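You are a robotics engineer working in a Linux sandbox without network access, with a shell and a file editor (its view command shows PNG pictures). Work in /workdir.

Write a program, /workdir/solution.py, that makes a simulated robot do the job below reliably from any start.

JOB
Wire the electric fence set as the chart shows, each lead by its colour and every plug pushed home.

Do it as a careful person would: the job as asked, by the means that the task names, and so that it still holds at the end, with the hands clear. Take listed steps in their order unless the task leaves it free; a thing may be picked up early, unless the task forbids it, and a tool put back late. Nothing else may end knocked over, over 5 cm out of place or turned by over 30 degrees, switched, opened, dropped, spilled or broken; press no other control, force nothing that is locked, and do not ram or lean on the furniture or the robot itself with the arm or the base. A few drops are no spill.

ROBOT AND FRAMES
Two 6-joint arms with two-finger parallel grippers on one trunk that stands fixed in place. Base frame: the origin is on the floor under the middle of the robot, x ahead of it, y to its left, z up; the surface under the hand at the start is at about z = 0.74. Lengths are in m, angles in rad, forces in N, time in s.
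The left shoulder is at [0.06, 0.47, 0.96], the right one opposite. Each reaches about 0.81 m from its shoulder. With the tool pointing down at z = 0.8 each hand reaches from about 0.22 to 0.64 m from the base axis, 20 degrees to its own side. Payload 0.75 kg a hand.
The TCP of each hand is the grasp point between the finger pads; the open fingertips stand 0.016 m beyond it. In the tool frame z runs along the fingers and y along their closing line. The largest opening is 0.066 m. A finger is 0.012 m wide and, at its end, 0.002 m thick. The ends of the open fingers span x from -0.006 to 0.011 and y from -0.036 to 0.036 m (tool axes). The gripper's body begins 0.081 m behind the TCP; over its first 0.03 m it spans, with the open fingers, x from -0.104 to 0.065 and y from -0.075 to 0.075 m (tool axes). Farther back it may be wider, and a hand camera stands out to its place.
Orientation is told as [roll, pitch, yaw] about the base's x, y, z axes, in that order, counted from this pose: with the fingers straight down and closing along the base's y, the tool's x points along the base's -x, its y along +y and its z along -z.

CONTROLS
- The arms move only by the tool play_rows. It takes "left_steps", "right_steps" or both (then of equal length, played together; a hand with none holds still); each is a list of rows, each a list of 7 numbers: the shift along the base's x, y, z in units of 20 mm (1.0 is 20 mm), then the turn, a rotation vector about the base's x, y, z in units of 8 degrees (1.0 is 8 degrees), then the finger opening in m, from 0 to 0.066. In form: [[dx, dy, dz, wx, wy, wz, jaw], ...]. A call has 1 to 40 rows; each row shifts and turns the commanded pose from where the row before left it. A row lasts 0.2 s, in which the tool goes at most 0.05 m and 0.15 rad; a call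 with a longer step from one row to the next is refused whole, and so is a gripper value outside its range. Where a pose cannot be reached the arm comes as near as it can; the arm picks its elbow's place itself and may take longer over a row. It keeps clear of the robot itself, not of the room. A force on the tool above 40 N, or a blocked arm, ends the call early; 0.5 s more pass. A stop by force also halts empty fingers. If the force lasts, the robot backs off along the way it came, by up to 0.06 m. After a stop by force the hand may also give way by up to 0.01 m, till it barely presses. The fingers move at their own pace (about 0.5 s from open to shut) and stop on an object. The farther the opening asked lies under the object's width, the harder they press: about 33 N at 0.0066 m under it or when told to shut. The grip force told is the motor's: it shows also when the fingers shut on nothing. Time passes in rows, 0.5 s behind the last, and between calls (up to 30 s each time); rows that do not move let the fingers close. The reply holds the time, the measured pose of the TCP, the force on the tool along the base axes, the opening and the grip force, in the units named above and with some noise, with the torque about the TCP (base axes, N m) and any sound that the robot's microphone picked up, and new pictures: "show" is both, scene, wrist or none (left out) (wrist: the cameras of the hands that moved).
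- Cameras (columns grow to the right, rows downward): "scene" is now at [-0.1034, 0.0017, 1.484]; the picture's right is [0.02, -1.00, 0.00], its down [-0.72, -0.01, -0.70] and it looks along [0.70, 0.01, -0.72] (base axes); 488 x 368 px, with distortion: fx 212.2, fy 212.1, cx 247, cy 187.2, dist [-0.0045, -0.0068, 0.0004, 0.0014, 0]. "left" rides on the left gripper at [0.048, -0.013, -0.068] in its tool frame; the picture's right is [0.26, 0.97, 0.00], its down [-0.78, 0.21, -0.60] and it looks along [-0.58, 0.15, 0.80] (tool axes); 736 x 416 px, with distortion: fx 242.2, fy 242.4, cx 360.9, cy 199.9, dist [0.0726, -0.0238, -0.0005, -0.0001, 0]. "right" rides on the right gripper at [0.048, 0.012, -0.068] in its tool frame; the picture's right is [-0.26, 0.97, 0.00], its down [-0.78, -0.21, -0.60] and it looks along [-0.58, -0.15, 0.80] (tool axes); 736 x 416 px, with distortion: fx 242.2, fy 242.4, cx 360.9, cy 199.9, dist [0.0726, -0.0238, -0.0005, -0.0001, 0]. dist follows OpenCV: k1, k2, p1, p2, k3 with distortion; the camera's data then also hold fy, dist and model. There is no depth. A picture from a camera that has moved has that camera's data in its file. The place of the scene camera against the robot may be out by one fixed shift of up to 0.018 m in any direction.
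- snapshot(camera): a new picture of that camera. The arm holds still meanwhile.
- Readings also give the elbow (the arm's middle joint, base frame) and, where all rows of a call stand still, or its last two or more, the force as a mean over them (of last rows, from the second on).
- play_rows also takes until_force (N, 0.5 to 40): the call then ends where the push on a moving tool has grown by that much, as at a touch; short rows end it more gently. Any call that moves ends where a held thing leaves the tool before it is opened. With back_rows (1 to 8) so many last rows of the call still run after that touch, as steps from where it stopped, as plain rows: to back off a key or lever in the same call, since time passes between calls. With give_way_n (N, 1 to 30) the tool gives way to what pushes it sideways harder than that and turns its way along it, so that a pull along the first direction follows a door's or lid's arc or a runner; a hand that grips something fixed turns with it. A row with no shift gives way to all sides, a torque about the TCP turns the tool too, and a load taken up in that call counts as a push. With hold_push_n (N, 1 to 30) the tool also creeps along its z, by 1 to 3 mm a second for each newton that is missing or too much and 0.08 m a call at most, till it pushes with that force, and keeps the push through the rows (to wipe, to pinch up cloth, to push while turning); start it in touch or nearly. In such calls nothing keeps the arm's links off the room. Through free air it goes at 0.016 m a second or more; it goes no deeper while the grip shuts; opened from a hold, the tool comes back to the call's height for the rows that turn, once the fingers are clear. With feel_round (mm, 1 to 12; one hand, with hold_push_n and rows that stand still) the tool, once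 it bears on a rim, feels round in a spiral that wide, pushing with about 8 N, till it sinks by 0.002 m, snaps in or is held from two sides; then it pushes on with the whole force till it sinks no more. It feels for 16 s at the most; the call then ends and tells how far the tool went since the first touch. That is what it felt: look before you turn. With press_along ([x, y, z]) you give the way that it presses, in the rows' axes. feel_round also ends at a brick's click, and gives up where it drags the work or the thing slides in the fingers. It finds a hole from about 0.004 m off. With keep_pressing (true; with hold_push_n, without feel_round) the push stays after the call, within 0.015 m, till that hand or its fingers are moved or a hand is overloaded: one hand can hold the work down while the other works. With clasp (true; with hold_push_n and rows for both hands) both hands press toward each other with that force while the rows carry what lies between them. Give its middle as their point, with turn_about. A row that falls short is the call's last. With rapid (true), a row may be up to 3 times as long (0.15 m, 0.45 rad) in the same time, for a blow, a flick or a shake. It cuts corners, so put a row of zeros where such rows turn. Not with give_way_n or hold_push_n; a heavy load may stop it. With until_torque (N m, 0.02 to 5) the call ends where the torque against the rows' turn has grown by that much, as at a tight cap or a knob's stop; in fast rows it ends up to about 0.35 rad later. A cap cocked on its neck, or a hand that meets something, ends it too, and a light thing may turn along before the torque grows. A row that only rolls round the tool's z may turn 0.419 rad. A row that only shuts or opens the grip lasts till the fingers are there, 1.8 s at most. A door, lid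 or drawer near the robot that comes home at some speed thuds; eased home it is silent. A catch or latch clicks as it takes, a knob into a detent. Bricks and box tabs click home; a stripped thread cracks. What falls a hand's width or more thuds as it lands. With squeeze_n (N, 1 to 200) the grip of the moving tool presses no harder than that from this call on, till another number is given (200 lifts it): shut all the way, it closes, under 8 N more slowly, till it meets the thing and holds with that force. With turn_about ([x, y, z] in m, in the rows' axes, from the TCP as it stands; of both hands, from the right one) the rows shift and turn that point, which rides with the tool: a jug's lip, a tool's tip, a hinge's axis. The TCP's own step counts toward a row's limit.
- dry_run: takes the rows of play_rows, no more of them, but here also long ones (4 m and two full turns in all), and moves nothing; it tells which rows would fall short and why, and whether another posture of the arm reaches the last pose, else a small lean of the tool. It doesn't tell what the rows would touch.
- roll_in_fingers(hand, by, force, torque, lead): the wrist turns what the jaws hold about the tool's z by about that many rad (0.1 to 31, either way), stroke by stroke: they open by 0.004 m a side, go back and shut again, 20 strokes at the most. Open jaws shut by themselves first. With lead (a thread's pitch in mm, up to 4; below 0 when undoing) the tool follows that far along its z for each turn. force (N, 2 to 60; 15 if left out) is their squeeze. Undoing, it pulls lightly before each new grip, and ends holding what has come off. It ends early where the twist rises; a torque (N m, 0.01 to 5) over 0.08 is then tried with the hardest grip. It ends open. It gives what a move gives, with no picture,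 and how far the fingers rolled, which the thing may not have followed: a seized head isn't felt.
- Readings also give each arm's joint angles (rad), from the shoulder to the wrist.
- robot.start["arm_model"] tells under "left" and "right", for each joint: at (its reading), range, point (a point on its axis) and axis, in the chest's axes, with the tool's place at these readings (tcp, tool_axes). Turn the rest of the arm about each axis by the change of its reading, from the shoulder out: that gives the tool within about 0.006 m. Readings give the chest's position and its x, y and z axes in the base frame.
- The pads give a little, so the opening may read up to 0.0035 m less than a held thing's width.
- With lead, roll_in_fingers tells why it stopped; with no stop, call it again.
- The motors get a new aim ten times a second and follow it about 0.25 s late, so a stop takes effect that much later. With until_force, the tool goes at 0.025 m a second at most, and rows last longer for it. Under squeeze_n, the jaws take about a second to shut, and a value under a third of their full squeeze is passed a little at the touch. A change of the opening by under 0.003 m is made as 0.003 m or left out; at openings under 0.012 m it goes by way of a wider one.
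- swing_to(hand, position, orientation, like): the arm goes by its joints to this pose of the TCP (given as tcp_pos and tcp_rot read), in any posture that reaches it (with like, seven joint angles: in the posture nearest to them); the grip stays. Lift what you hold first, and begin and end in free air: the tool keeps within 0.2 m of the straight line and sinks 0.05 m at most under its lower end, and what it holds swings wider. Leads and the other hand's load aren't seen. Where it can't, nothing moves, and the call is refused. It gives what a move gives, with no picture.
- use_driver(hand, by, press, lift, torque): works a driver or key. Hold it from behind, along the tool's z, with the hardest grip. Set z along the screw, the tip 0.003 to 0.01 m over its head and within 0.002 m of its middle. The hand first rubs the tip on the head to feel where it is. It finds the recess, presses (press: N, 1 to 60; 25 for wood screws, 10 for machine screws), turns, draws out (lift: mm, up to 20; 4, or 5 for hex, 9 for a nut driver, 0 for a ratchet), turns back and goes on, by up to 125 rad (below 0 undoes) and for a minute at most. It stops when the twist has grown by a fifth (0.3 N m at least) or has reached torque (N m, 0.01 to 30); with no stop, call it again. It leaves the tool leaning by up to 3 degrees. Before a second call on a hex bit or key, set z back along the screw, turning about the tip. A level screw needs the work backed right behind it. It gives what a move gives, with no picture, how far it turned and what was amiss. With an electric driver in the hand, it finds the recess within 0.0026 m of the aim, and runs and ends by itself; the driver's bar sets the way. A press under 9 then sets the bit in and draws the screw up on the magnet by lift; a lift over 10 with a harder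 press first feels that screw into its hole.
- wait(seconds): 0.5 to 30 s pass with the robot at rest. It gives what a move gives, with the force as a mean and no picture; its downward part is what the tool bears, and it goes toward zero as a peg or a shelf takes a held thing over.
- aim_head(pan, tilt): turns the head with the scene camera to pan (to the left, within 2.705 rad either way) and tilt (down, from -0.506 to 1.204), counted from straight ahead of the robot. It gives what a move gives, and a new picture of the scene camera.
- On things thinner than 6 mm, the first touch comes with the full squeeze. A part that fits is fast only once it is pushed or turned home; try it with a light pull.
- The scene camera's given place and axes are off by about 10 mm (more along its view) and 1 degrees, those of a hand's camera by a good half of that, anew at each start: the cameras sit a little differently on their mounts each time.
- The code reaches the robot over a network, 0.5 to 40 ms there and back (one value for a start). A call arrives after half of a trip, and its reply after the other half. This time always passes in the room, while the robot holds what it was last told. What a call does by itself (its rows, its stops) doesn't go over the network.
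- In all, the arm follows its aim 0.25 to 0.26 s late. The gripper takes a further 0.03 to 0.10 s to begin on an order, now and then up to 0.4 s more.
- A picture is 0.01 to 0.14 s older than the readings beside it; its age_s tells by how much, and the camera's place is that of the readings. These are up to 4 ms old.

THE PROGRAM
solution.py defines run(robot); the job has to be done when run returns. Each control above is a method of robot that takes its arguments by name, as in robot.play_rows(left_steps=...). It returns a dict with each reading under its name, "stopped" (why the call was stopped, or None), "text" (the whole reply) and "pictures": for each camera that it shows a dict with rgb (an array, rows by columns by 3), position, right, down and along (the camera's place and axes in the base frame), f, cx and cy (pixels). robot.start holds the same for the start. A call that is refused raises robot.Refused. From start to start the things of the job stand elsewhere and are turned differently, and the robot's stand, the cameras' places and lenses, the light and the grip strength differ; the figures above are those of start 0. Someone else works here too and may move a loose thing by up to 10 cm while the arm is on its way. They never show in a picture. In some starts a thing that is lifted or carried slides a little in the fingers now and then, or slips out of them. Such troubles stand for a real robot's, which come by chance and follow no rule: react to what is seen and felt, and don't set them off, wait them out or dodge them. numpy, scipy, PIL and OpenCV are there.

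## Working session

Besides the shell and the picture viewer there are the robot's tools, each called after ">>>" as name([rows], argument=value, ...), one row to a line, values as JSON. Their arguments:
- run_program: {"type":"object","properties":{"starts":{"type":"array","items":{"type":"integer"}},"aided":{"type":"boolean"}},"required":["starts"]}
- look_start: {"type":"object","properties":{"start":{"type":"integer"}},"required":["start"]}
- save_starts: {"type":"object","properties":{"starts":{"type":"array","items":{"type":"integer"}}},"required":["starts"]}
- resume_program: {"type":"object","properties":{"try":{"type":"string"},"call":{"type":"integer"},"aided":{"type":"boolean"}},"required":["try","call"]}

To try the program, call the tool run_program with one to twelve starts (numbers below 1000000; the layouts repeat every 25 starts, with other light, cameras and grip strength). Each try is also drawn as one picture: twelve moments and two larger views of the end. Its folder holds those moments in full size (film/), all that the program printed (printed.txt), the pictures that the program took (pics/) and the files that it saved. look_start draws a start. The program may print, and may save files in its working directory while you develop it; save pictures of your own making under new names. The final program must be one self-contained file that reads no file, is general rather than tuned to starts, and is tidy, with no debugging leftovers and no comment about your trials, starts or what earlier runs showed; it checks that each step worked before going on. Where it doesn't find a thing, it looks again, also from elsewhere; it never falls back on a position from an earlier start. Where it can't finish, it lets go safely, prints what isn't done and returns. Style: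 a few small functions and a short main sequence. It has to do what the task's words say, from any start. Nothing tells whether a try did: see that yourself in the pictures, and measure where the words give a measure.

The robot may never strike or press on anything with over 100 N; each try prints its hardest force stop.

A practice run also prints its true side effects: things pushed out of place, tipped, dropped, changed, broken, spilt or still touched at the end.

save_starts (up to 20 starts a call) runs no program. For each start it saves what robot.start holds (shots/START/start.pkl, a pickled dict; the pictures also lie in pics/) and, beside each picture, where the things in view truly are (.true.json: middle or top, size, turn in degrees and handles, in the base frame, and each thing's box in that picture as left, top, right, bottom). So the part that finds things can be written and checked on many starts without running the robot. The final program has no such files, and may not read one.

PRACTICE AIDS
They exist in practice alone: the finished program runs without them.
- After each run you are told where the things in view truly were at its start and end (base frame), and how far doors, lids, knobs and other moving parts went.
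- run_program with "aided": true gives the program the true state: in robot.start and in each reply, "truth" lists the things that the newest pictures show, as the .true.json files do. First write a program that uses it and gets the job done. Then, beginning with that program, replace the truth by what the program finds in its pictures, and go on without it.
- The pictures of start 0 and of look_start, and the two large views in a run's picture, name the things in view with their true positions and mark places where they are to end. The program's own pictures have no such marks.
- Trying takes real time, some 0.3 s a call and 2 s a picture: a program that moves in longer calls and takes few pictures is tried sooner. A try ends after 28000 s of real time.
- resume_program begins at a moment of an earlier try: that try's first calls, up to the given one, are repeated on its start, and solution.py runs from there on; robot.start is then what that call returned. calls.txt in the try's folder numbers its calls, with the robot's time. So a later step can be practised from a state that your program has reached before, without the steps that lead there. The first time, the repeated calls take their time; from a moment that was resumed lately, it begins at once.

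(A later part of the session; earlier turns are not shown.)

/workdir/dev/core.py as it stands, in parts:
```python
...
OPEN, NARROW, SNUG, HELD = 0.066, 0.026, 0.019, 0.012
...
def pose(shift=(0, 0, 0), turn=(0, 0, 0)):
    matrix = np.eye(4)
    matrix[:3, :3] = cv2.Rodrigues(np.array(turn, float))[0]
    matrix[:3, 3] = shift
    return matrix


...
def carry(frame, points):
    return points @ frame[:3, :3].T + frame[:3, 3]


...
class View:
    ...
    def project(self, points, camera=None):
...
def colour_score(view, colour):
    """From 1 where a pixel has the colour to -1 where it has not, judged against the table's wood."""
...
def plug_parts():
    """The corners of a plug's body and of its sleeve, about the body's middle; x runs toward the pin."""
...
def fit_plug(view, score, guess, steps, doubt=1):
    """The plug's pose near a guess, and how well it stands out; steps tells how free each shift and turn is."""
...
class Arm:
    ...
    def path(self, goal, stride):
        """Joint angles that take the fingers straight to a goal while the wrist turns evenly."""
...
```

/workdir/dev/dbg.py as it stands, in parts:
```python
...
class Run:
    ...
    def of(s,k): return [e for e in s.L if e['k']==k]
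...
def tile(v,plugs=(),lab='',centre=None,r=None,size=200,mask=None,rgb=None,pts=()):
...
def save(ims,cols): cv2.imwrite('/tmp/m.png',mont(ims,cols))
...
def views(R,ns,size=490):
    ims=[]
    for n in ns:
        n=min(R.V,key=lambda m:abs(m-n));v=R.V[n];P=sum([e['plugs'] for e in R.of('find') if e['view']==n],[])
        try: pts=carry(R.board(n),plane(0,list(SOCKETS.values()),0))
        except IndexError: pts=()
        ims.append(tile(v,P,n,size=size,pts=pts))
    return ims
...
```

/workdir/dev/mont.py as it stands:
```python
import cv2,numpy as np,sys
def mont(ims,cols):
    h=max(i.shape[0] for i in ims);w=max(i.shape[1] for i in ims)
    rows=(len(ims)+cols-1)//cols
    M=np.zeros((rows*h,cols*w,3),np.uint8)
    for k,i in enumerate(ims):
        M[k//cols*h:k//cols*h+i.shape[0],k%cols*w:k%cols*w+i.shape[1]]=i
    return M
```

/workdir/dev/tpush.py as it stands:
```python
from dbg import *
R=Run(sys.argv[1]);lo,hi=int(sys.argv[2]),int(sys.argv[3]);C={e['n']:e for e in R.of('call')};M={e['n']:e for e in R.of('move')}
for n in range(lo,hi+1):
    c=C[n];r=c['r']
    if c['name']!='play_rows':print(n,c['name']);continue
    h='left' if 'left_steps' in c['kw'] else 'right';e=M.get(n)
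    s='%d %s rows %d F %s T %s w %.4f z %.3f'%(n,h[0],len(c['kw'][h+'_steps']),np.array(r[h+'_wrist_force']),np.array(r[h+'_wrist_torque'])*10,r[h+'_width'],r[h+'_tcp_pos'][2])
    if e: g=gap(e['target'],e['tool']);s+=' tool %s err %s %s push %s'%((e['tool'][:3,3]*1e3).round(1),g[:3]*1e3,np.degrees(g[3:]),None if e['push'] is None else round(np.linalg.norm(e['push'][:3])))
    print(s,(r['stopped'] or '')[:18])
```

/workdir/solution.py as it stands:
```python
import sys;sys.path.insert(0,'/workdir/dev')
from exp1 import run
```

```bash
cd /workdir; grep -l "feel_round\|hold_push" runs/*/solution.py runs/*/calls.txt 2>/dev/null; cd dev; python3 tpush.py 17_start3 588 611; python3 tpush.py 17_start7 716 727;  python3 tpush.py 17_start18 492 501; python3 - <<'E'
from dbg import *
ims=[]
for r,ns in (('17_start3',[596,600,616]),('17_start7',[711,716,734]),('17_start18',[488,491,505])):
    ims+=views(Run(r),ns,size=620)
save(ims,3)
E
```

```text
588 l rows 2 F [-9.8 15.3  2.1] T [-2.5 -2.5 -1.8] w 0.0120 z 0.804 tool [533.4  61.  803.7] err [0.4 0.5 0.3] [-0.  -0.2 -0. ] push 0 
589 l rows 3 F [ 4.7 -4.  -1.5] T [1.2 1.2 0.8] w 0.0264 z 0.804 
590 l rows 6 F [11.7 -9.8 -8.1] T [0.4 1.6 1.7] w 0.0267 z 0.833 tool [512.4  58.4 832.7] err [ -3.5   3.7 -15. ] [0.2 1.3 1. ] push None 
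591 l rows 5 F [  8.1  -7.6 -18.7] T [-3.2 -1.5 -0.7] w 0.0267 z 0.841 tool [504.9  63.6 839.8] err [ -7.5   5.3 -35.2] [2.3 2.6 0.3] push None 
592 l rows 16 F [-3.6  5.3  0.2] T [1.1 2.8 1.1] w 0.0261 z 0.832 stopped in row 3 (
593 l rows 6 F [ 21.  -19.4 -12. ] T [-0.4 -0.1 -0.8] w 0.0267 z 0.868 tool [500.9  69.6 865.7] err [ 9.7  2.1 -9.3] [ 0.8 -0.3 -0.3] push None 
594 l rows 15 F [-4.   5.4 -0.4] T [0.6 2.7 1.4] w 0.0261 z 0.862 stopped in row 3 (
595 l rows 15 F [-1.   1.  -0.8] T [-1.4 -0.3  0.4] w 0.0258 z 0.990 tool [324.1  84.6 989.8] err [ -5.9 -15.4  29.8] [-3.3 -3.1 -1.2] push None 
596 swing_to
597 r rows 28 F [ 0.5 -1.  -1.7] T [ 1.6 -0.8  0.2] w 0.0258 z 0.889 tool [ 446.9 -188.   887.5] err [ -0.5  -8.6 -22.5] [-2.5  0.8 -1. ] push None 
598 snapshot
599 r rows 15 F [-0.8 -1.3 -1.1] T [ 1.9 -0.5  0.6] w 0.0258 z 0.861 tool [ 455.1 -258.7  858.7] err [ -4.9  -4.7 -16.3] [-1.3  1.1 -0.3] push None 
600 r rows 7 F [ 1.6  2.  -3.1] T [-1.1  0.6 -1.5] w 0.0258 z 0.806 tool [ 454.5 -258.4  804.7] err [ -5.5  -4.4 -14.4] [-1.1  1.2 -0.3] push None 
601 snapshot
602 r rows 6 F [-0.7  0.  -1.5] T [ 0.5 -0.5  0.8] w 0.0189 z 0.776 tool [ 472.8 -256.3  775.2] err [-3.5 -3.3 -8.8] [-0.7  0.7 -0.2] push None 
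603 r rows 3 F [ 0.1  0.8 -0.3] T [-1.5 -0.2 -1.1] w 0.0189 z 0.772 tool [ 473.8 -256.2  770.8] err [-2.5 -3.1 -6.2] [-0.7  0.7 -0.3] push None 
604 r rows 3 F [ 5.   2.5 -1.9] T [1.5 0.5 0.3] w 0.0189 z 0.773 tool [ 476.5 -253.8  772.7] err [ 0.3 -0.8 -2.3] [ 0.1 -0.2 -0.3] push None 
605 r rows 3 F [-8.3 -4.   8.5] T [-1.5  0.7 -1.7] w 0.0192 z 0.760 tool [ 475.7 -253.9  758.9] err [-0.5 -0.9 -0.1] [-0.1  0.  -0.2] push 0 
606 r rows 3 F [0.7 0.9 0.6] T [ 0.7 -0.4  0.2] w 0.0120 z 0.760 
607 r rows 9 F [ 1.2 -0.4 -4.7] T [ 1.3 -1.1  1.4] w 0.0120 z 0.816 tool [ 475.6 -256.7  814.1] err [-0.7 -3.6 -4.9] [-0.4  0.4 -0.2] push None 
608 r rows 8 F [ 5.2  3.2 -3.5] T [0.9 0.5 0. ] w 0.0120 z 0.875 tool [ 475.6 -256.3  872.8] err [ 0.1  0.4 -2.2] [-0.1 -0.1 -0. ] push None 
609 r rows 16 F [ 4.2  4.3 -9.2] T [-0.6 -0.7 -2.4] w 0.0120 z 0.870 stopped in row 12 
610 r rows 3 F [  8.    5.2 -13.4] T [ 1.3 -1.8 -2.6] w 0.0120 z 0.871 tool [ 435.6 -272.4  870.6] err [1.3 0.1 1.2] [-0.1 -0.2  0.2] push None 
611 r rows 10 F [ 1.3  1.6 -2. ] T [-1.6  0.9  0. ] w 0.0120 z 0.773 tool [ 437.4 -278.1  772.1] err [ 3.  -5.6  7.1] [-0.5 -0.3  0.8] push None 
716 r rows 5 F [-4.  -3.8 -2.8] T [ 1.8 -2.   0.3] w 0.0260 z 0.817 tool [430.6  33.1 817.2] err [ 0.6 -2.2 -1.9] [-0.3  0.4 -0. ] push None 
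717 snapshot
718 r rows 5 F [ 2.8  4.2 -1.4] T [-0.5 -0.4 -0.2] w 0.0189 z 0.784 tool [441.6  48.5 784.2] err [ 0.4 -0.5  0.2] [ 0.  -0.   0.1] push None 
719 r rows 3 F [ 3.1  4.6 -1.1] T [-1.   0.2  0.3] w 0.0189 z 0.777 tool [441.9  48.9 776.8] err [ 0.7 -0.  -0.2] [ 0.1 -0.   0. ] push None 
720 r rows 4 F [-5.1 -7.5  4.4] T [-2.   2.1 -0.5] w 0.0189 z 0.760 tool [439.7  50.5 761.1] err [-1.5  1.6  2.1] [ 0.  -0.1  0.3] push 0 
721 r rows 3 F [0.7 2.1 0. ] T [-1.  -0.3  0.5] w 0.0118 z 0.760 
722 r rows 6 F [ 4.   6.3 -1.4] T [ 0.2 -1.   0.1] w 0.0118 z 0.817 tool [441.9  50.5 818.2] err [ 0.7  1.5 -0.8] [ 0.1 -0.2 -0.2] push None 
723 r rows 5 F [ 7.9 10.5 -2.8] T [-2.4  0.8  0.2] w 0.0118 z 0.866 tool [443.2  47.7 865.8] err [ 1.3 -2.8 -9.2] [-0.9  0.4 -0.3] push None 
724 r rows 19 F [ 5.3  8.2 -7.7] T [-2.6  0.2  0.1] w 0.0121 z 0.861 stopped in row 10 
725 r rows 3 F [  8.    8.9 -13.3] T [ 2.6 -2.2 -0.3] w 0.0118 z 0.864 tool [429.5 -55.6 863.9] err [1.2 0.8 2.3] [ 0.1 -0.1 -0.2] push None 
726 r rows 9 F [ 1.6  1.5 -1.6] T [-2.5  1.2  0.6] w 0.0118 z 0.778 tool [430.  -55.7 778.8] err [ 1.7  0.7 13.8] [ 0.3 -0.5 -0.3] push None 
727 r rows 3 F [ 1.8  0.6 -6.8] T [ 2.4 -1.6 -0.4] w 0.0260 z 0.778 
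492 snapshot
493 r rows 6 F [ 0.  -0.4 -0.5] T [ 0.1  0.  -0.6] w 0.0187 z 0.786 tool [ 379.2 -127.7  785.2] err [ 0.6 -1.3  1.2] [-0.1 -0.1 -0.2] push None 
494 r rows 3 F [-0.4 -3.2  1.2] T [-0.2 -0.4  0.6] w 0.0187 z 0.779 tool [ 379.9 -127.   778.1] err [ 1.3 -0.6  1.1] [-0.1 -0.2  0.2] push None 
495 r rows 4 F [ -8.3 -11.5  22.5] T [-4.  -0.7 -1.5] w 0.0187 z 0.772 tool [ 386.  -124.6  771.7] err [ 7.4  1.8 12.7] [ 0.6 -1.6  0.3] push 0 
496 r rows 3 F [0.8 1.9 1.4] T [-1.3 -0.7 -1.4] w 0.0079 z 0.774 
497 r rows 8 F [-1.  -0.9 -2.4] T [ 0.4 -0.3  0.6] w 0.0065 z 0.820 tool [ 376.6 -123.8  818.5] err [-2.   2.6 -0.5] [0.2 0.2 0.2] push None 
498 r rows 7 F [  2.9  -4.7 -14.8] T [0.9 0.  0.4] w 0.0065 z 0.859 tool [ 381.7 -140.   856.8] err [  5.1 -16.2 -18.2] [-2.   1.8 -2. ] push None 
499 r rows 14 F [ 4.5 -0.3 -8.7] T [ 0.9 -1.1 -0.4] w 0.0043 z 0.852 stopped in row 7 (
500 r rows 3 F [ 10.5   5.2 -13.5] T [ 4.5 -2.2  1.3] w 0.0043 z 0.851 tool [ 364.9 -169.2  849.8] err [ 4.4  2.1 -0.8] [ 0.1 -0.1 -0.5] push None 
501 r rows 9 F [2.2 0.1 2.7] T [ 1.3 -1.3  1.4] w 0.0043 z 0.777 tool [ 362.3 -165.1  776.2] err [ 1.8  6.3 11.2] [ 0.7 -0.7  0.6] push None 
```

View /tmp/m.png

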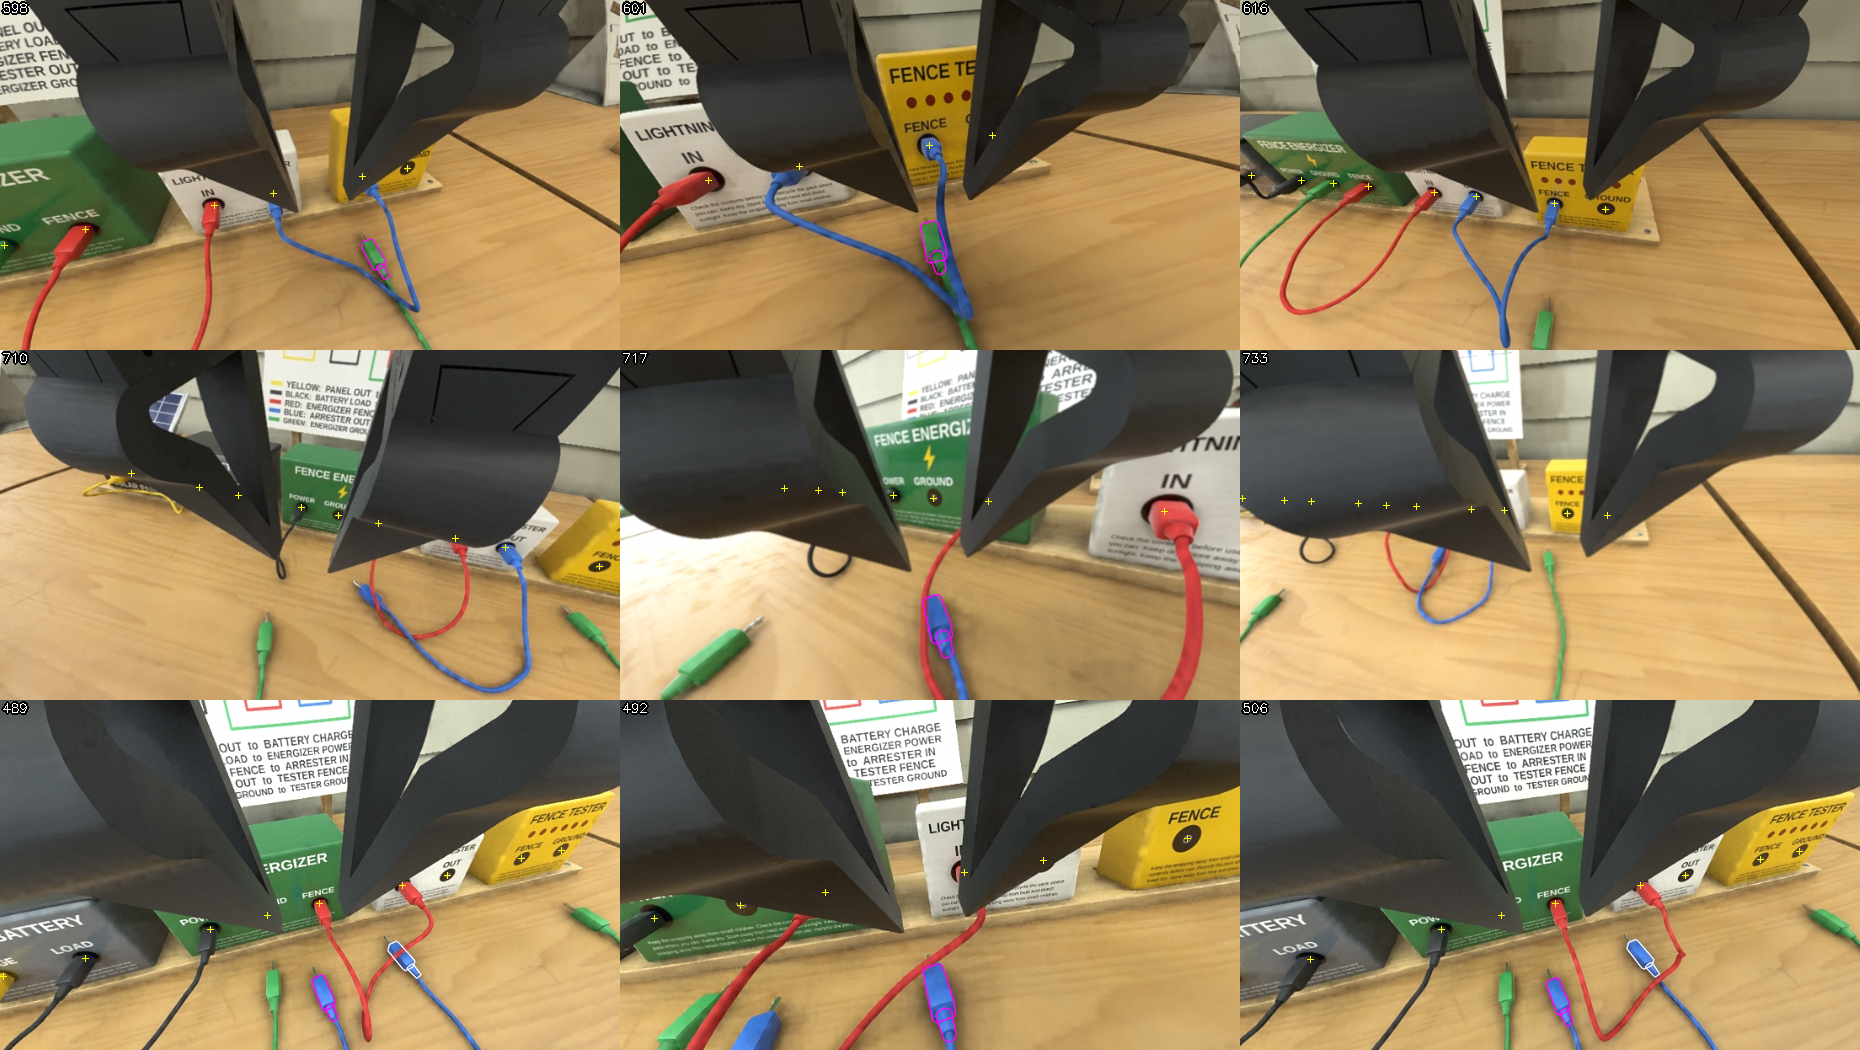

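```bash
cd /workdir; grep -c pop runs/017*/log.txt; for s in 13 20; do echo == $s; grep -v MISS runs/017_start$s/log.txt | cut -c1-170 | head -75; done; cd dev; python3 dbg.py 17_start3 551 560 562 564 566 545
```

```text
runs/017_start0/log.txt:0
runs/017_start13/log.txt:0
runs/017_start18/log.txt:0
runs/017_start20/log.txt:0
runs/017_start3/log.txt:0
runs/017_start7/log.txt:0
== 13
21|43 survey right [554.1 11.7 0.9] mount [-3.8 -1.9 -0.1] err [-12 -4 -3 35 -39 65]
41|91 survey left [549.7 14.6 7.8] mount [2.8 0.7 -0.0] err [-5 -4 -3 -10 11 -21]
43|103 yellow (-135 99 -16) (-166 11 -19)
51|116   picked l (-135 99 -16) tilt 30 w 0.012
69|140    battery CHARGE held [-3.1 -0.3 14.3] 29.9 touch 2.2 [-2.1 -2.0]
81|152    push True 2:1.2 4:1.4 6:5.1 8:9.5 0:9.0 [-0.4 -0.7][0.2 0.0]
86|161 yellow (-175 113 -74)
95|182   picked l (-175 113 -74) tilt 30 w 0.012
111|205    panel OUT held [-3.9 -0.1 14.3] 30.5 touch 4.8 [0.1 -6.3]
158|259    panel OUT held [-0.5 0.7 12.8] 26.9 touch 0.0 [-1.7 -5.5]
172|274    *   force on the tool passed its limit at 40 N 
179|282    *   force on the tool passed its limit at 40 N 
187|291    *   force on the tool passed its limit at 40 N 
193|298    *   force on the tool passed its limit at 40 N 
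201|306    push False 2:2.5 4:3.2 6:3.7 8:4.1 8:3.4 10:4.5 12:5.3 0:5.8 8:10.0 10:11.6 0:11.9 8:13.8 10:13.8 12:14.6 0:15.3 8:15.6 0:16.1 -2:15.1 -4:13.3 -6:4.8 -8:-7.0 [
yellow lead: the plug would not go home
208|319 yellow (-84 356 46)
216|333   picked l (-84 356 46) tilt 30 w 0.012
232|354    panel OUT held [12.1 1.3 14.2] 27.5 touch 3.1 [-0.9 -1.5]
270|399    panel OUT held [12.3 0.8 13.9] 26.9 touch 2.6 [-0.1 -2.5]
yellow lead: the pin did not find the socket
301|442 yellow (-91 371 37)
316|469   picked l (-91 371 37) tilt 30 w 0.012
333|495    panel OUT held [-15.2 -1.9 9.8] 33.0 touch 10.1 [0.9 2.4]
370|546    panel OUT held [-15.2 -1.9 9.7] 33.1 touch 10.6 [-0.7 3.8]
yellow lead: the pin did not find the socket
406|597 yellow (-74 378 16)
414|614   picked l (-74 378 16) tilt 30 w 0.012
429|638    panel OUT held [-13.1 -1.7 9.2] 33.7 touch 10.1 [0.8 0.1]
450|660    *   force on the tool passed its limit at 40 N 
457|668    *   force on the tool passed its limit at 50 N 
463|674    *   force on the tool passed its limit at 46 N 
471|683    push False 2:3.6 4:3.4 6:3.3 8:3.5 8:3.6 10:3.3 12:3.9 14:5.0 16:5.6 0:4.9 8:5.4 10:5.1 12:6.4 14:5.9 16:7.0 0:6.5 8:16.6 10:17.3 0:16.7 8:17.4 0:15.5 -2:14.2 
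yellow lead: the plug would not go home
476|693 yellow (-46 382 7)
484|709   picked l (-46 382 7) tilt 30 w 0.012
499|732    panel OUT held [-12.6 -1.2 10.7] 33.5 touch 11.8 [0.6 1.7]
541|789    panel OUT held [-13.5 -1.1 10.8] 33.4 touch 12.1 [-0.9 4.2]
yellow lead: the pin did not find the socket
575|839 yellow (-79 382 13)
583|854   picked l (-79 382 13) tilt 30 w 0.012
600|880    panel OUT held [-9.8 -0.8 10.9] 33.9 touch 11.7 [4.2 3.6]
643|938    panel OUT held [-9.9 -0.8 10.8] 33.7 touch 13.5 [1.1 1.2]
yellow lead: the pin did not find the socket
677|990 yellow (-81 381 28)
692|1016   picked l (-81 381 28) tilt 30 w 0.012
708|1042    panel OUT held [-15.3 -1.8 9.0] 33.1 touch 6.7 [-0.9 -1.1]
749|1097    panel OUT held [-15.2 -1.8 9.9] 33.1 touch 8.2 [2.0 0.4]
770|1120    push True 2:1.7 4:2.6 6:2.7 8:6.0 8:6.7 10:7.1 12:10.3 0:10.3 [-0.6 -1.2][-0.3 -3.1]
775|1130 black (-61 331 5) (-55 238 4)
783|1144   picked l (-55 238 4) tilt 30 w 0.012
801|1167    battery LOAD held [-4.5 -0.3 13.0] 30.3 touch 4.5 [-0.4 -6.2]
842|1215    battery LOAD held [-4.2 -0.2 13.0] 29.8 touch 4.4 [0.2 -6.4]
black lead: the pin did not find the socket
879|1263 black (-114 297 28) (-79 171 6)
888|1279   picked l (-79 171 6) tilt 30 w 0.012
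906|1302    battery LOAD held [-5.5 -0.3 13.1] 30.2 touch 3.3 [0.1 -2.7]
930|1329    push True 2:1.6 4:3.9 6:6.1 8:9.2 0:8.6 [-1.1 -1.7][0.0 -1.8]
935|1336 black (-114 296 45)
943|1348   picked l (-114 296 45) tilt 30 w 0.012
959|1372    energizer POWER held [-0.7 -0.2 13.3] 29.7 touch 2.3 [-1.8 -3.6]
1000|1420    energizer POWER held [-0.6 0.1 13.2] 29.1 touch 4.5 [-0.6 -6.9]
black lead: the pin did not find the socket
1036|1464 black (-79 70 -60)
1053|1495   picked l (-79 70 -60) tilt 30 w 0.012
1072|1521    energizer POWER held [-10.1 -1.4 8.7] 30.1 touch 6.7 [2.7 -5.0]
1116|1572    energizer POWER held [-11.6 -0.8 7.8] 29.3 touch 6.5 [1.8 -1.9]
1125|1582    push True 2:1.1 4:1.1 6:6.0 8:10.7 0:9.8 [-1.6 -3.6][0.5 -3.9]
1132|1598 red (-107 -82 4) (-100 -175 5)
1140|1612   picked r (-100 -175 5) tilt 30 w 0.012
1156|1634    arrester IN held [-2.7 0.2 14.6] 30.1 touch 0.6 [3.3 -4.8]
1165|1643    push True 2:4.6 4:7.7 6:9.0 8:13.0 0:12.9 [0.1 -1.5][0.8 -0.8]
1170|1650 red (-102 -75 25)
1178|1662   picked r (-102 -75 25) tilt 30 w 0.012
1195|1686    energizer FENCE held [-0.9 0.3 15.0] 30.2 touch -0.1 [4.7 -5.6]
== 20
21|42 survey right [544.9 -95.4 -5.5] mount [-0.6 1.6 0.3] err [4 -5 -4 -33 19 26]
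42|87 survey left [543.8 -93.9 -3.8] mount [3.7 2.5 6.3] err [-7 -0 -1 39 -4 -46]
44|98 yellow (-143 94 -26) (-100 178 -25)
52|112   picked l (-100 178 -25) tilt 30 w 0.0117
68|133    battery CHARGE held [-1.1 -0.8 13.8] 29.9 touch 0.8 [-3.9 -2.7]
98|165    push True 2:1.4 4:1.8 6:2.3 8:4.9 8:5.7 10:9.4 0:9.5 [-1.7 -2.7][-0.4 -2.7]
103|173 yellow (-149 114 -62)
112|191   picked l (-149 114 -62) tilt 30 w 0.0117
128|214    panel OUT held [-5.5 -0.9 11.6] 30.0 touch 1.1 [-1.9 -3.6]
158|247    *   force on the tool passed its limit at 40 N 
168|256    *   force on the tool passed its limit at 40 N 
177|266    *   force on the tool passed its limit at 40 N 
186|275    *   force on the tool passed its limit at 40 N 
yellow lead: stopped in row 3 (left hand): the force on the tool passed its limit at 40 N (the readings are from after the stop); the commanded pose is now the measured o
187|276    *   force on the tool passed its limit at 40 N 
yellow lead: no loose plug was found
220|340 yellow (-93 352 140)
220|340   DETOUR l grip [-7 0 15] [ 23.  31. 173.] to (-100 366 56)
yellow lead: the plug is not where it was
yellow lead: no loose plug was found
yellow lead: no loose plug was found
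yellow lead: no loose plug was found
312|545 yellow (-92 354 141)
312|545   DETOUR l grip [-7 0 15] [ 23.  31. 173.] to (-100 367 56)
yellow lead: the plug is not where it was
yellow lead: no loose plug was found
yellow lead: no loose plug was found
370|677 black (-135 283 16) (-163 372 18)
378|690   picked l (-135 283 16) tilt 30 w 0.0117
397|716    battery LOAD held [-6.0 -0.8 12.5] 30.3 touch 1.5 [-1.5 -2.8]
419|740    push True 2:1.8 4:2.0 6:5.0 8:8.2 8:9.1 0:9.6 [-1.2 1.3][0.7 1.3]
424|750 black (-167 316 75)
433|767   picked l (-167 316 75) tilt 30 w 0.0117
black lead: a pose is out of reach
445|794 black (-119 222 -13)
456|818   picked l (-119 222 -13) tilt 30 w 0.012
black lead: a pose is out of reach
488|899 black (-130 202 -12)
496|912   picked l (-130 202 -12) tilt 30 w 0.012
black lead: a pose is out of reach
512|948 black (-130 202 -15)
522|970   picked l (-130 202 -15) tilt 30 w 0.012
black lead: a pose is out of reach
538|1006 black (-128 203 -17)
549|1030   picked l (-128 203 -17) tilt 30 w 0.012
black lead: a pose is out of reach
565|1065 black (-131 198 -13)
575|1087   picked l (-131 198 -13) tilt 30 w 0.012
black lead: a pose is out of reach
607|1168 black (-128 199 -13)
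615|1181   picked l (-128 199 -13) tilt 30 w 0.012
black lead: a pose is out of reach
631|1217 black (-134 192 -12)
641|1240   picked l (-134 192 -12) tilt 30 w 0.012
black lead: a pose is out of reach
657|1276 black (-128 199 -18)
667|1298   picked l (-128 199 -18) tilt 30 w 0.0117
black lead: a pose is out of reach
679|1325 red (-152 -257 -16) (-126 -167 -15)
687|1339   picked r (-126 -167 -15) tilt 30 w 0.0117
703|1363    arrester IN held [-3.8 0.2 14.6] 31.2 touch 2.6 [1.2 -8.9]
712|1373    push True 2:2.2 4:5.8 6:7.0 8:9.2 8:10.9 0:10.6 [0.9 -1.6][0.6 -0.9]
717|1381 red (-138 -276 -54)
726|1397   picked r (-138 -276 -54) tilt 30 w 0.012
742|1421    energizer FENCE held [-1.9 0.2 14.3] 30.7 touch 0.6 [2.7 -3.1]
754|1433    push True 2:3.6 4:6.5 6:7.7 8:9.6 8:11.1 10:14.1 0:13.4 [1.4 -1.6][0.5 -1.9]
761|1443 blue (-56 -94 18) (-85 -4 18)
769|1457   picked r (-56 -94 18) tilt 30 w 0.012
784|1479    arrester OUT held [-4.8 0.6 14.3] 31.6 touch 2.6 [2.8 -2.1]
797|1493    push True 2:4.0 4:6.9 6:9.4 8:9.1 8:9.7 10:12.2 12:14.0 0:14.2 [0.0 -0.5][0.4 -1.6]
802|1502 blue (-133 -87 58)
810|1522   picked r (-133 -87 58) tilt 30 w 0.0117
828|1549    tester FENCE held [-4.3 0.5 14.3] 31.3 touch 0.5 [-0.1 -3.3]
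844|1567    push True 2:2.2 4:4.0 6:6.5 8:8.3 8:10.0 10:10.3 12:12.7 14:14.3 0:14.0 [-0.3 -3.1][-0.1 -3.1]
851|1585 green (-122 -331 -3) (-96 38 -4)
```

View /tmp/m.png

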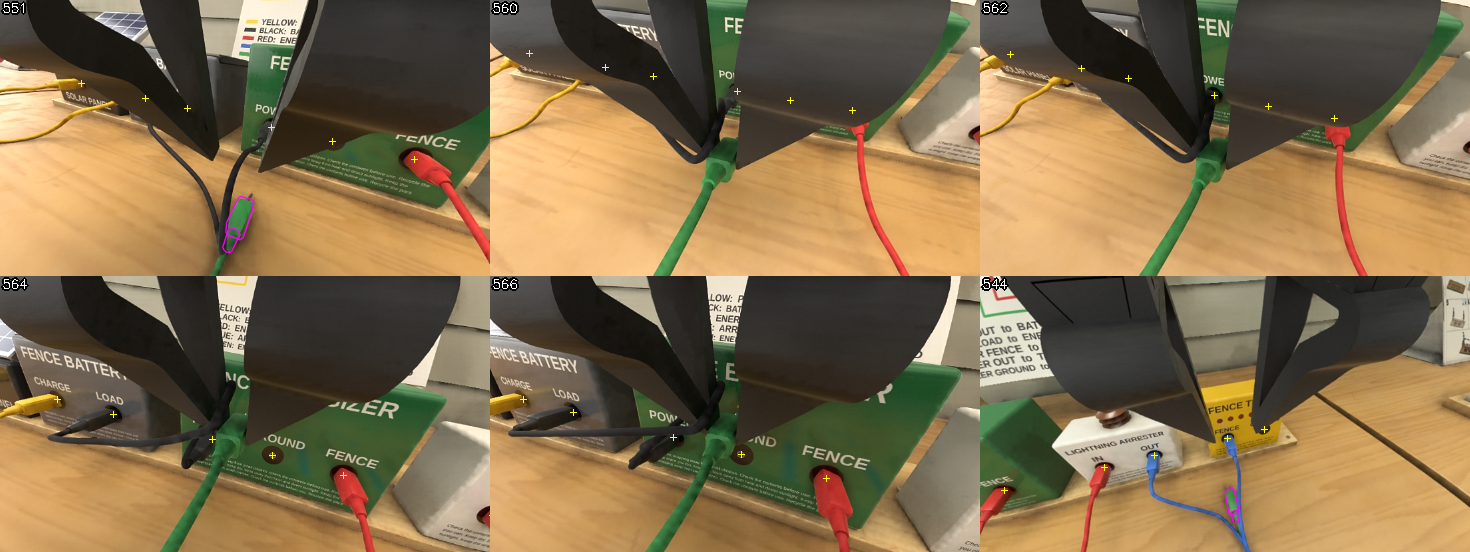

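```bash
cd /workdir/dev; cat > tpitch.py <<'E'
from dbg import *
import core
ims=[]
for r in sys.argv[1:]:
    R=Run(r);Ls=R.L
    for e in R.of('held'):
        V=[R.V[n] for n in e['views']];sh=R.sv[V[1].side]['shadows'][HELD]
        score=np.minimum(*[colour_score(v,e['colour']) for v in V])*(sh<0)
        res=[]
        for p in (-20,0,15,30):
            g=e['tool']@np.linalg.inv(e['prior'])@pose([0,0,abs(p)/6000],[0,np.radians(p),0])
            P,c=fit_plug(V[1],score,g,[0.003,0.0007,0.0015,0,0.12,0],15)
            m=np.zeros(score.shape,'u1')
            for part in plug_parts(): cv2.fillConvexPoly(m,cv2.convexHull((V[1].project(carry(P,part))*16).astype('i4')),1,shift=4)
            G=np.linalg.inv(P)@e['tool'];G0=e['prior']
            res.append((score[m>0].sum(),c,np.degrees(np.arcsin(G[0,2])-np.arcsin(G0[0,2])),G[:3,3]*1e3,P))
        b=max(res,key=lambda t:t[0])
        print(r,V[1].n,e['colour'],'old',e['grip'][:3,3]*1e3,'|',' '.join('%.0f/%.2f/%.0f'%t[:3] for t in res),'| best',b[3])
        if abs(b[2])>8 or abs(e['grip'][0,3]-e['prior'][0,3])>.006 or len(ims)<2:
            c=V[1].project(carry(e['tool'],np.array([.012,0,.004])))
            ims.append(tile(V[1],[e['tool']@np.linalg.inv(e['grip']),b[4]],'%s %d %.0f'%(r[3:],V[1].n,b[2]),c,75,size=230))
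save(ims[:32],8)
E
python3 tpitch.py 17_start13 17_start7 17_start18 | cut -c1-170
```

```text
17_start13 57 yellow old [-3.1 -0.3 14.3] | 1917/1.27/-2 1988/1.32/-0 1964/1.31/2 1387/0.93/46 | best [-2.9 -0.2 14.1]
17_start13 101 yellow old [-3.9 -0.1 14.3] | 1847/1.27/1 1907/1.32/1 1889/1.31/4 1891/1.34/4 | best [-3.9 -0.  14.1]
17_start13 147 yellow old [-0.5  0.7 12.8] | 2350/1.35/-16 2384/1.38/-14 2338/1.37/-9 1524/0.86/49 | best [-0.2 -0.  13.9]
17_start13 222 yellow old [12.1  1.3 14.2] | 3453/1.54/-18 3463/1.58/-12 3076/1.51/1 2408/1.46/12 | best [13.2  0.9 13.5]
17_start13 261 yellow old [12.3  0.8 13.9] | 3577/1.54/-14 3595/1.60/-10 3261/1.54/0 2471/1.47/13 | best [13.   0.5 13.5]
17_start13 322 yellow old [-15.2  -1.9   9.8] | 599/0.89/17 664/0.98/20 671/0.95/26 661/0.93/28 | best [-12.1  -0.8   2.8]
17_start13 361 yellow old [-15.2  -1.9   9.7] | 624/0.89/17 678/0.97/19 698/0.96/27 694/0.94/29 | best [-11.9  -0.5   3.1]
17_start13 420 yellow old [-13.1  -1.7   9.2] | 752/0.93/18 791/0.98/19 840/0.98/29 845/0.96/30 | best [-6.  -0.9  4.6]
17_start13 490 yellow old [-12.6  -1.2  10.7] | 691/0.94/20 769/1.01/22 797/1.01/26 804/1.02/29 | best [-7.  -0.7  6.6]
17_start13 532 yellow old [-13.5  -1.1  10.8] | 794/0.99/20 859/1.06/22 898/1.06/26 894/1.06/28 | best [-7.7 -0.3  6.6]
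17_start13 589 yellow old [-9.8 -0.8 10.9] | 843/1.03/23 874/1.08/23 924/1.10/30 920/1.10/31 | best [-4.8 -0.5  8. ]
17_start13 634 yellow old [-9.9 -0.8 10.8] | 825/1.02/23 862/1.07/23 911/1.10/30 900/1.09/31 | best [-5.6 -0.3  8. ]
17_start13 698 yellow old [-15.3  -1.8   9. ] | 608/0.92/17 684/1.02/23 644/0.97/28 618/0.91/29 | best [-16.   -0.9   1.4]
17_start13 738 yellow old [-15.2  -1.8   9.9] | 639/0.90/16 673/0.96/18 682/0.94/21 681/0.90/29 | best [-12.4  -0.7   3.2]
17_start13 789 black old [-4.5 -0.3 13. ] | 2052/1.34/0 2112/1.39/0 2091/1.36/3 2079/1.36/4 | best [-4.6 -0.3 13.1]
17_start13 832 black old [-4.2 -0.2 13. ] | 2100/1.35/-0 2137/1.39/-1 2122/1.37/1 2103/1.37/3 | best [-4.4 -0.3 13.2]
17_start13 894 black old [-5.5 -0.3 13.1] | 2016/1.33/1 2056/1.37/1 2038/1.35/3 2024/1.34/4 | best [-5.1 -0.2 12.8]
17_start13 949 black old [-0.7 -0.2 13.3] | 2184/1.33/-1 2252/1.38/0 2221/1.37/3 2203/1.40/4 | best [-0.6 -0.2 13.1]
17_start13 991 black old [-0.6  0.1 13.2] | 2203/1.33/-4 2285/1.40/-2 2260/1.38/1 2234/1.41/3 | best [-0.7  0.  13.5]
17_start13 1059 black old [-10.1  -1.4   8.7] | 1101/0.81/-7 1100/0.83/1 1159/0.93/10 1194/1.10/31 | best [-9.5  0.5  1.3]
17_start13 1107 black old [-11.6  -0.8   7.8] | 1659/1.04/-16 1683/1.07/-11 1697/1.08/-1 1479/1.01/41 | best [-7.4 -0.4  5.2]
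17_start13 1146 red old [-2.7  0.2 14.6] | 2307/1.33/-1 2381/1.39/1 2347/1.38/4 2286/1.40/6 | best [-2.8  0.2 14.5]
17_start13 1184 red old [-0.9  0.3 15. ] | 2676/1.44/-1 2722/1.48/1 2685/1.47/3 2470/1.45/9 | best [-0.9  0.3 14.9]
17_start13 1517 blue old [-3.1  0.4 15.4] | 1978/1.26/2 2042/1.32/3 2017/1.30/5 1945/1.32/9 | best [-2.9  0.2 15. ]
17_start13 1596 blue old [-5.3  1.  14.2] | 1000/0.94/11 1204/1.10/18 1174/1.09/20 1156/1.06/28 | best [-7.5  0.5 13.4]
17_start13 1660 green old [-4.3 -0.4 13.3] | 2019/1.31/-2 2074/1.37/-0 2049/1.34/2 2032/1.37/4 | best [-4.2 -0.5 13.3]
17_start13 1705 green old [-4.1 -0.4 13.4] | 2030/1.32/-2 2080/1.37/-0 2058/1.35/2 2047/1.38/3 | best [-4.2 -0.4 13.4]
17_start13 1757 green old [-1.4  0.6 16.8] | 1997/1.27/3 2066/1.32/4 2042/1.36/6 1760/1.27/14 | best [-1.1  0.2 16.1]
17_start7 77 yellow old [-3.1 -0.1 13. ] | 1592/1.14/-7 1667/1.23/-1 1660/1.22/1 1149/0.85/43 | best [-3.1 -0.2 13.1]
17_start7 140 yellow old [ 5.8  0.1 13.1] | 2529/1.40/-4 2559/1.43/-3 2539/1.44/-1 2409/1.44/3 | best [ 5.7 -0.2 13.4]
17_start7 220 yellow old [-7.7 -0.1 12.2] | 1477/1.11/-1 1500/1.14/0 1501/1.13/2 1500/1.12/3 | best [-6.3  0.3 10.9]
17_start7 298 yellow old [-8.4 -1.4 10.8] | 923/0.86/14 940/0.88/15 976/0.88/16 988/0.88/17 | best [-1.3 -0.7  7.8]
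17_start7 350 black old [-1.  -0.3 15. ] | 1167/1.06/5 1331/1.25/13 1319/1.24/13 1326/1.27/14 | best [-3.5 -0.  16. ]
17_start7 395 black old [-1.2 -0.4 15. ] | 1156/1.07/6 1324/1.26/13 1328/1.26/15 1338/1.28/15 | best [-4.3  0.1 15.9]
17_start7 458 black old [-4.5 -0.5 12.7] | 1706/1.21/-0 1775/1.28/2 1753/1.26/4 1750/1.25/5 | best [-4.8 -0.4 12.6]
17_start7 518 black old [ 0.1 -0.  12.9] | 1967/1.26/-4 2046/1.32/-2 2025/1.32/-0 2002/1.34/2 | best [ 0.2 -0.2 13.1]
17_start7 576 red old [-2.  -0.7 13.8] | 1833/1.25/-1 1893/1.30/2 1873/1.29/4 1864/1.34/5 | best [-1.8 -0.5 13.4]
17_start7 627 red old [-4.2  0.5 14. ] | 1685/1.18/0 1767/1.26/4 1742/1.25/5 1730/1.30/6 | best [-4.1  0.3 13.8]
17_start7 678 blue old [-2.9  0.7 14.1] | 1870/1.26/1 1922/1.31/2 1895/1.29/4 1879/1.34/5 | best [-3.   0.6 13.9]
17_start7 749 blue old [-0.   0.9 14.5] | 1768/1.23/6 1891/1.34/10 1861/1.32/11 1850/1.32/11 | best [-1.1  0.5 14.6]
17_start7 817 green old [-2.6 -0.4 13.2] | 1843/1.25/-3 1911/1.32/-0 1894/1.30/2 1872/1.32/3 | best [-2.7 -0.4 13.2]
17_start7 866 green old [19.1  3.  15.3] | 3866/1.62/14 3927/1.63/16 3518/1.57/19 2272/1.28/25 | best [16.2  2.4 18.5]
17_start7 910 green old [19.2  2.9 15.1] | 3883/1.61/15 3931/1.64/16 3474/1.58/20 2291/1.30/25 | best [16.1  2.3 18.7]
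17_start7 950 green old [-7.1  0.6 14. ] | 1682/1.21/-1 1755/1.28/3 1738/1.26/4 1719/1.28/6 | best [-6.8  0.4 13.5]
17_start18 57 yellow old [-2.8 -0.5 12.8] | 1514/1.21/-10 1572/1.30/-1 1554/1.29/4 1534/1.27/6 | best [-2.7 -0.5 12.9]
17_start18 128 yellow old [ 4.5 -0.6 13.5] | 2001/1.38/-5 2051/1.45/-1 2030/1.44/3 1997/1.49/5 | best [ 4.8 -0.6 13.4]
17_start18 212 yellow old [-11.8   0.4  11. ] | 716/0.68/-7 739/0.66/-2 782/0.76/7 702/0.77/37 | best [-9.3 -1.2  6.5]
17_start18 259 black old [-0.9 -0.7 13. ] | 1682/1.36/-1 1707/1.40/1 1706/1.39/2 1018/0.84/38 | best [-0.6 -0.7 12.8]
17_start18 347 black old [-9.9 -0.6 12. ] | 1274/1.23/4 1292/1.26/4 1294/1.25/6 984/0.91/38 | best [-6.8 -0.2 10. ]
17_start18 387 red old [-2.3  0.4 14.5] | 2514/1.28/0 2594/1.35/5 2572/1.34/6 2423/1.37/11 | best [-2.7  0.3 14.6]
17_start18 466 red old [-3.   0.1 13.3] | 2772/1.34/-2 2823/1.38/-1 2798/1.37/1 2713/1.39/6 | best [-2.9  0.2 13.4]
17_start18 520 blue old [-1.9  0.2 15.2] | 2534/1.30/-0 2623/1.37/3 2582/1.40/5 2334/1.36/13 | best [-2.4  0.2 15.2]
17_start18 586 blue old [-0.6  0.3 13.9] | 2705/1.31/1 2774/1.38/4 2748/1.37/6 2686/1.41/8 | best [-0.9  0.2 14.1]
17_start18 637 green old [-3.1 -0.4 12.9] | 1587/1.27/-6 1665/1.37/0 1657/1.35/3 1640/1.35/4 | best [-2.9 -0.4 12.8]
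17_start18 678 green old [-2.5 -0.3 12.7] | 1679/1.32/-5 1721/1.38/-2 1708/1.36/1 1695/1.37/3 | best [-2.6 -0.4 13. ]
17_start18 721 green old [-2.1  0.3 13.9] | 2732/1.32/-2 2782/1.37/-0 2755/1.38/2 2591/1.36/7 | best [-2.1  0.3 14. ]
```

View /tmp/m.png

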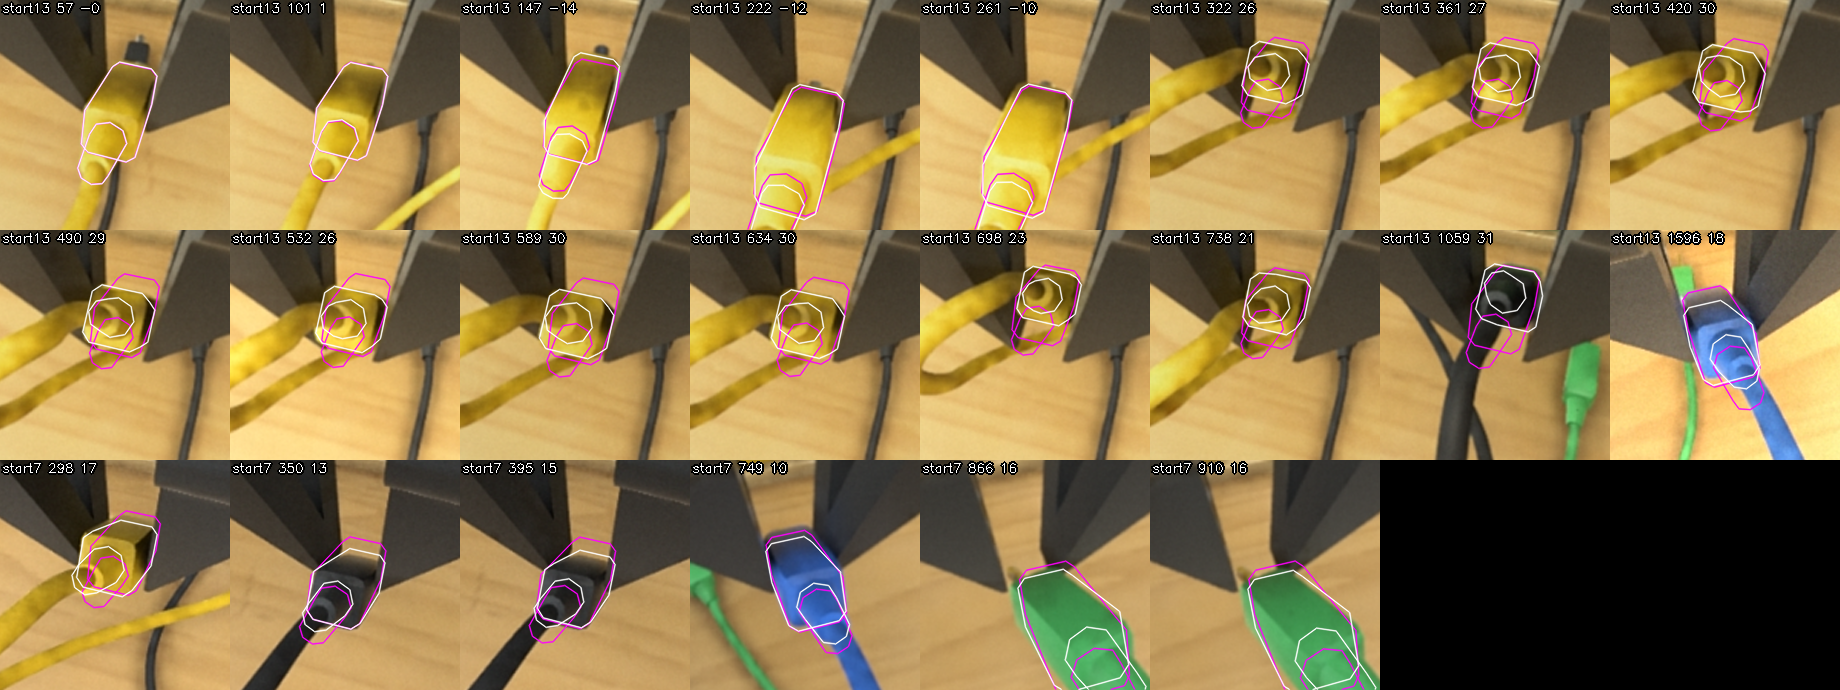

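```bash
cd /workdir; cat solution.py; python3 -c "
import sys;sys.path.insert(0,'/workdir/dev')
import wrap,core;print(core.SWAY,core.SHUT)"; wc -l dev/core.py; ls runs | tail -4
```

```text
import sys;sys.path.insert(0,'/workdir/dev')
from wrap import run
[[ 0.   0.   0. ]
 [ 0.   1.5  2. ]
 [ 0.   1.5 -2. ]
 [ 0.  -1.5  2. ]
 [ 0.  -1.5 -2. ]
 [ 0.   0.   0. ]] 0.002
881 dev/core.py
018_start0
018_start13
019_start0
019_start13
```

>>> run_program(starts=[13,20])

```text
start 13: the program ran to its end; ended at 1631 s after 1021 calls; force stops 5, the hardest at 40 N; side effects: none; picture: runs/020_start13/film.png
truly, at the start (base frame, m): yellow lead middle [0.314, 0.092, 0.742]; yellow plug middle [0.414, 0.108, 0.746], turned -109.0 degrees; yellow plug middle [0.384, 0.018, 0.746], turned -109.0 degrees; black lead middle [0.4, 0.289, 0.743]; black plug middle [0.487, 0.342, 0.746], turned -86.0 degrees; black plug middle [0.493, 0.248, 0.746], turned -86.0 degrees; red lead middle [0.355, -0.125, 0.744]; red plug middle [0.444, -0.071, 0.746], turned -86.0 degrees; red plug middle [0.451, -0.165, 0.746], turned -86.0 degrees; blue lead middle [0.381, -0.055, 0.743]; blue plug middle [0.477, -0.016, 0.746], turned -95.0 degrees; blue plug middle [0.47, -0.11, 0.746], turned -95.0 degrees; green lead middle [0.378, -0.143, 0.744]; green plug middle [0.464, 0.031, 0.746], turned -84.0 degrees; green plug middle [0.5, -0.338, 0.746], turned -84.0 degrees
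truly, at the end (base frame, m): yellow lead middle [0.486, 0.326, 0.782]; yellow plug middle [0.535, 0.25, 0.793], turned -89.0 degrees; yellow plug middle [0.534, 0.38, 0.793], turned -90.0 degrees; black lead middle [0.465, 0.105, 0.773]; black plug middle [0.535, 0.07, 0.793], turned -91.0 degrees; black plug middle [0.535, 0.179, 0.792], turned -88.0 degrees; red lead middle [0.452, -0.106, 0.766]; red plug middle [0.538, -0.05, 0.792], turned -90.0 degrees; red plug middle [0.538, -0.155, 0.792], turned -90.0 degrees; blue lead middle [0.513, -0.296, 0.774]; blue plug middle [0.538, -0.32, 0.792], turned -98.0 degrees; blue plug middle [0.537, -0.215, 0.792], turned -90.0 degrees; green lead middle [0.432, -0.167, 0.757]; green plug middle [0.538, 0.01, 0.792], turned -90.0 degrees; green plug middle [0.537, -0.38, 0.792], turned -90.0 degrees; tall standard middle [0.525, -0.821, 0.826], turned -90.0 degrees
wired 10

start 20: the program ran to its end; ended at 1872 s after 1035 calls; force stops 10, the hardest at 40 N; side effects: none; picture: runs/020_start20/film.png
truly, at the start (base frame, m): yellow lead middle [0.347, 0.084, 0.743]; yellow plug middle [0.448, 0.085, 0.746], turned -117.0 degrees; yellow plug middle [0.406, 0.001, 0.746], turned -117.0 degrees; black lead middle [0.313, 0.212, 0.743]; black plug middle [0.386, 0.284, 0.746], turned -73.0 degrees; black plug middle [0.413, 0.194, 0.746], turned -73.0 degrees; red lead middle [0.323, -0.28, 0.743]; red plug middle [0.425, -0.259, 0.746], turned -106.0 degrees; red plug middle [0.4, -0.35, 0.746], turned -106.0 degrees; blue lead middle [0.393, -0.166, 0.743]; blue plug middle [0.466, -0.092, 0.746], turned -72.0 degrees; blue plug middle [0.495, -0.181, 0.746], turned -72.0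 degrees; green lead middle [0.296, -0.227, 0.742]; green plug middle [0.456, -0.052, 0.746], turned -94.0 degrees; green plug middle [0.43, -0.422, 0.746], turned -94.0 degrees
truly, at the end (base frame, m): yellow lead middle [0.477, 0.239, 0.771]; yellow plug middle [0.534, 0.15, 0.792], turned -91.0 degrees; yellow plug middle [0.535, 0.28, 0.793], turned -89.0 degrees; black lead middle [0.499, -0.006, 0.774]; black plug middle [0.53, -0.03, 0.794], turned -88.0 degrees; black plug middle [0.535, 0.08, 0.792], turned -88.0 degrees; red lead middle [0.499, -0.173, 0.767]; red plug middle [0.538, -0.255, 0.792], turned -91.0 degrees; red plug middle [0.538, -0.15, 0.792], turned -90.0 degrees; blue lead middle [0.471, -0.389, 0.77]; blue plug middle [0.537, -0.42, 0.792], turned -90.0 degrees; blue plug middle [0.537, -0.315, 0.792], turned -89.0 degrees; green lead middle [0.396, -0.288, 0.756]; green plug middle [0.537, -0.09, 0.792], turned -90.0 degrees; green plug middle [0.537, -0.48, 0.792], turned -89.0 degrees
wired 9
```

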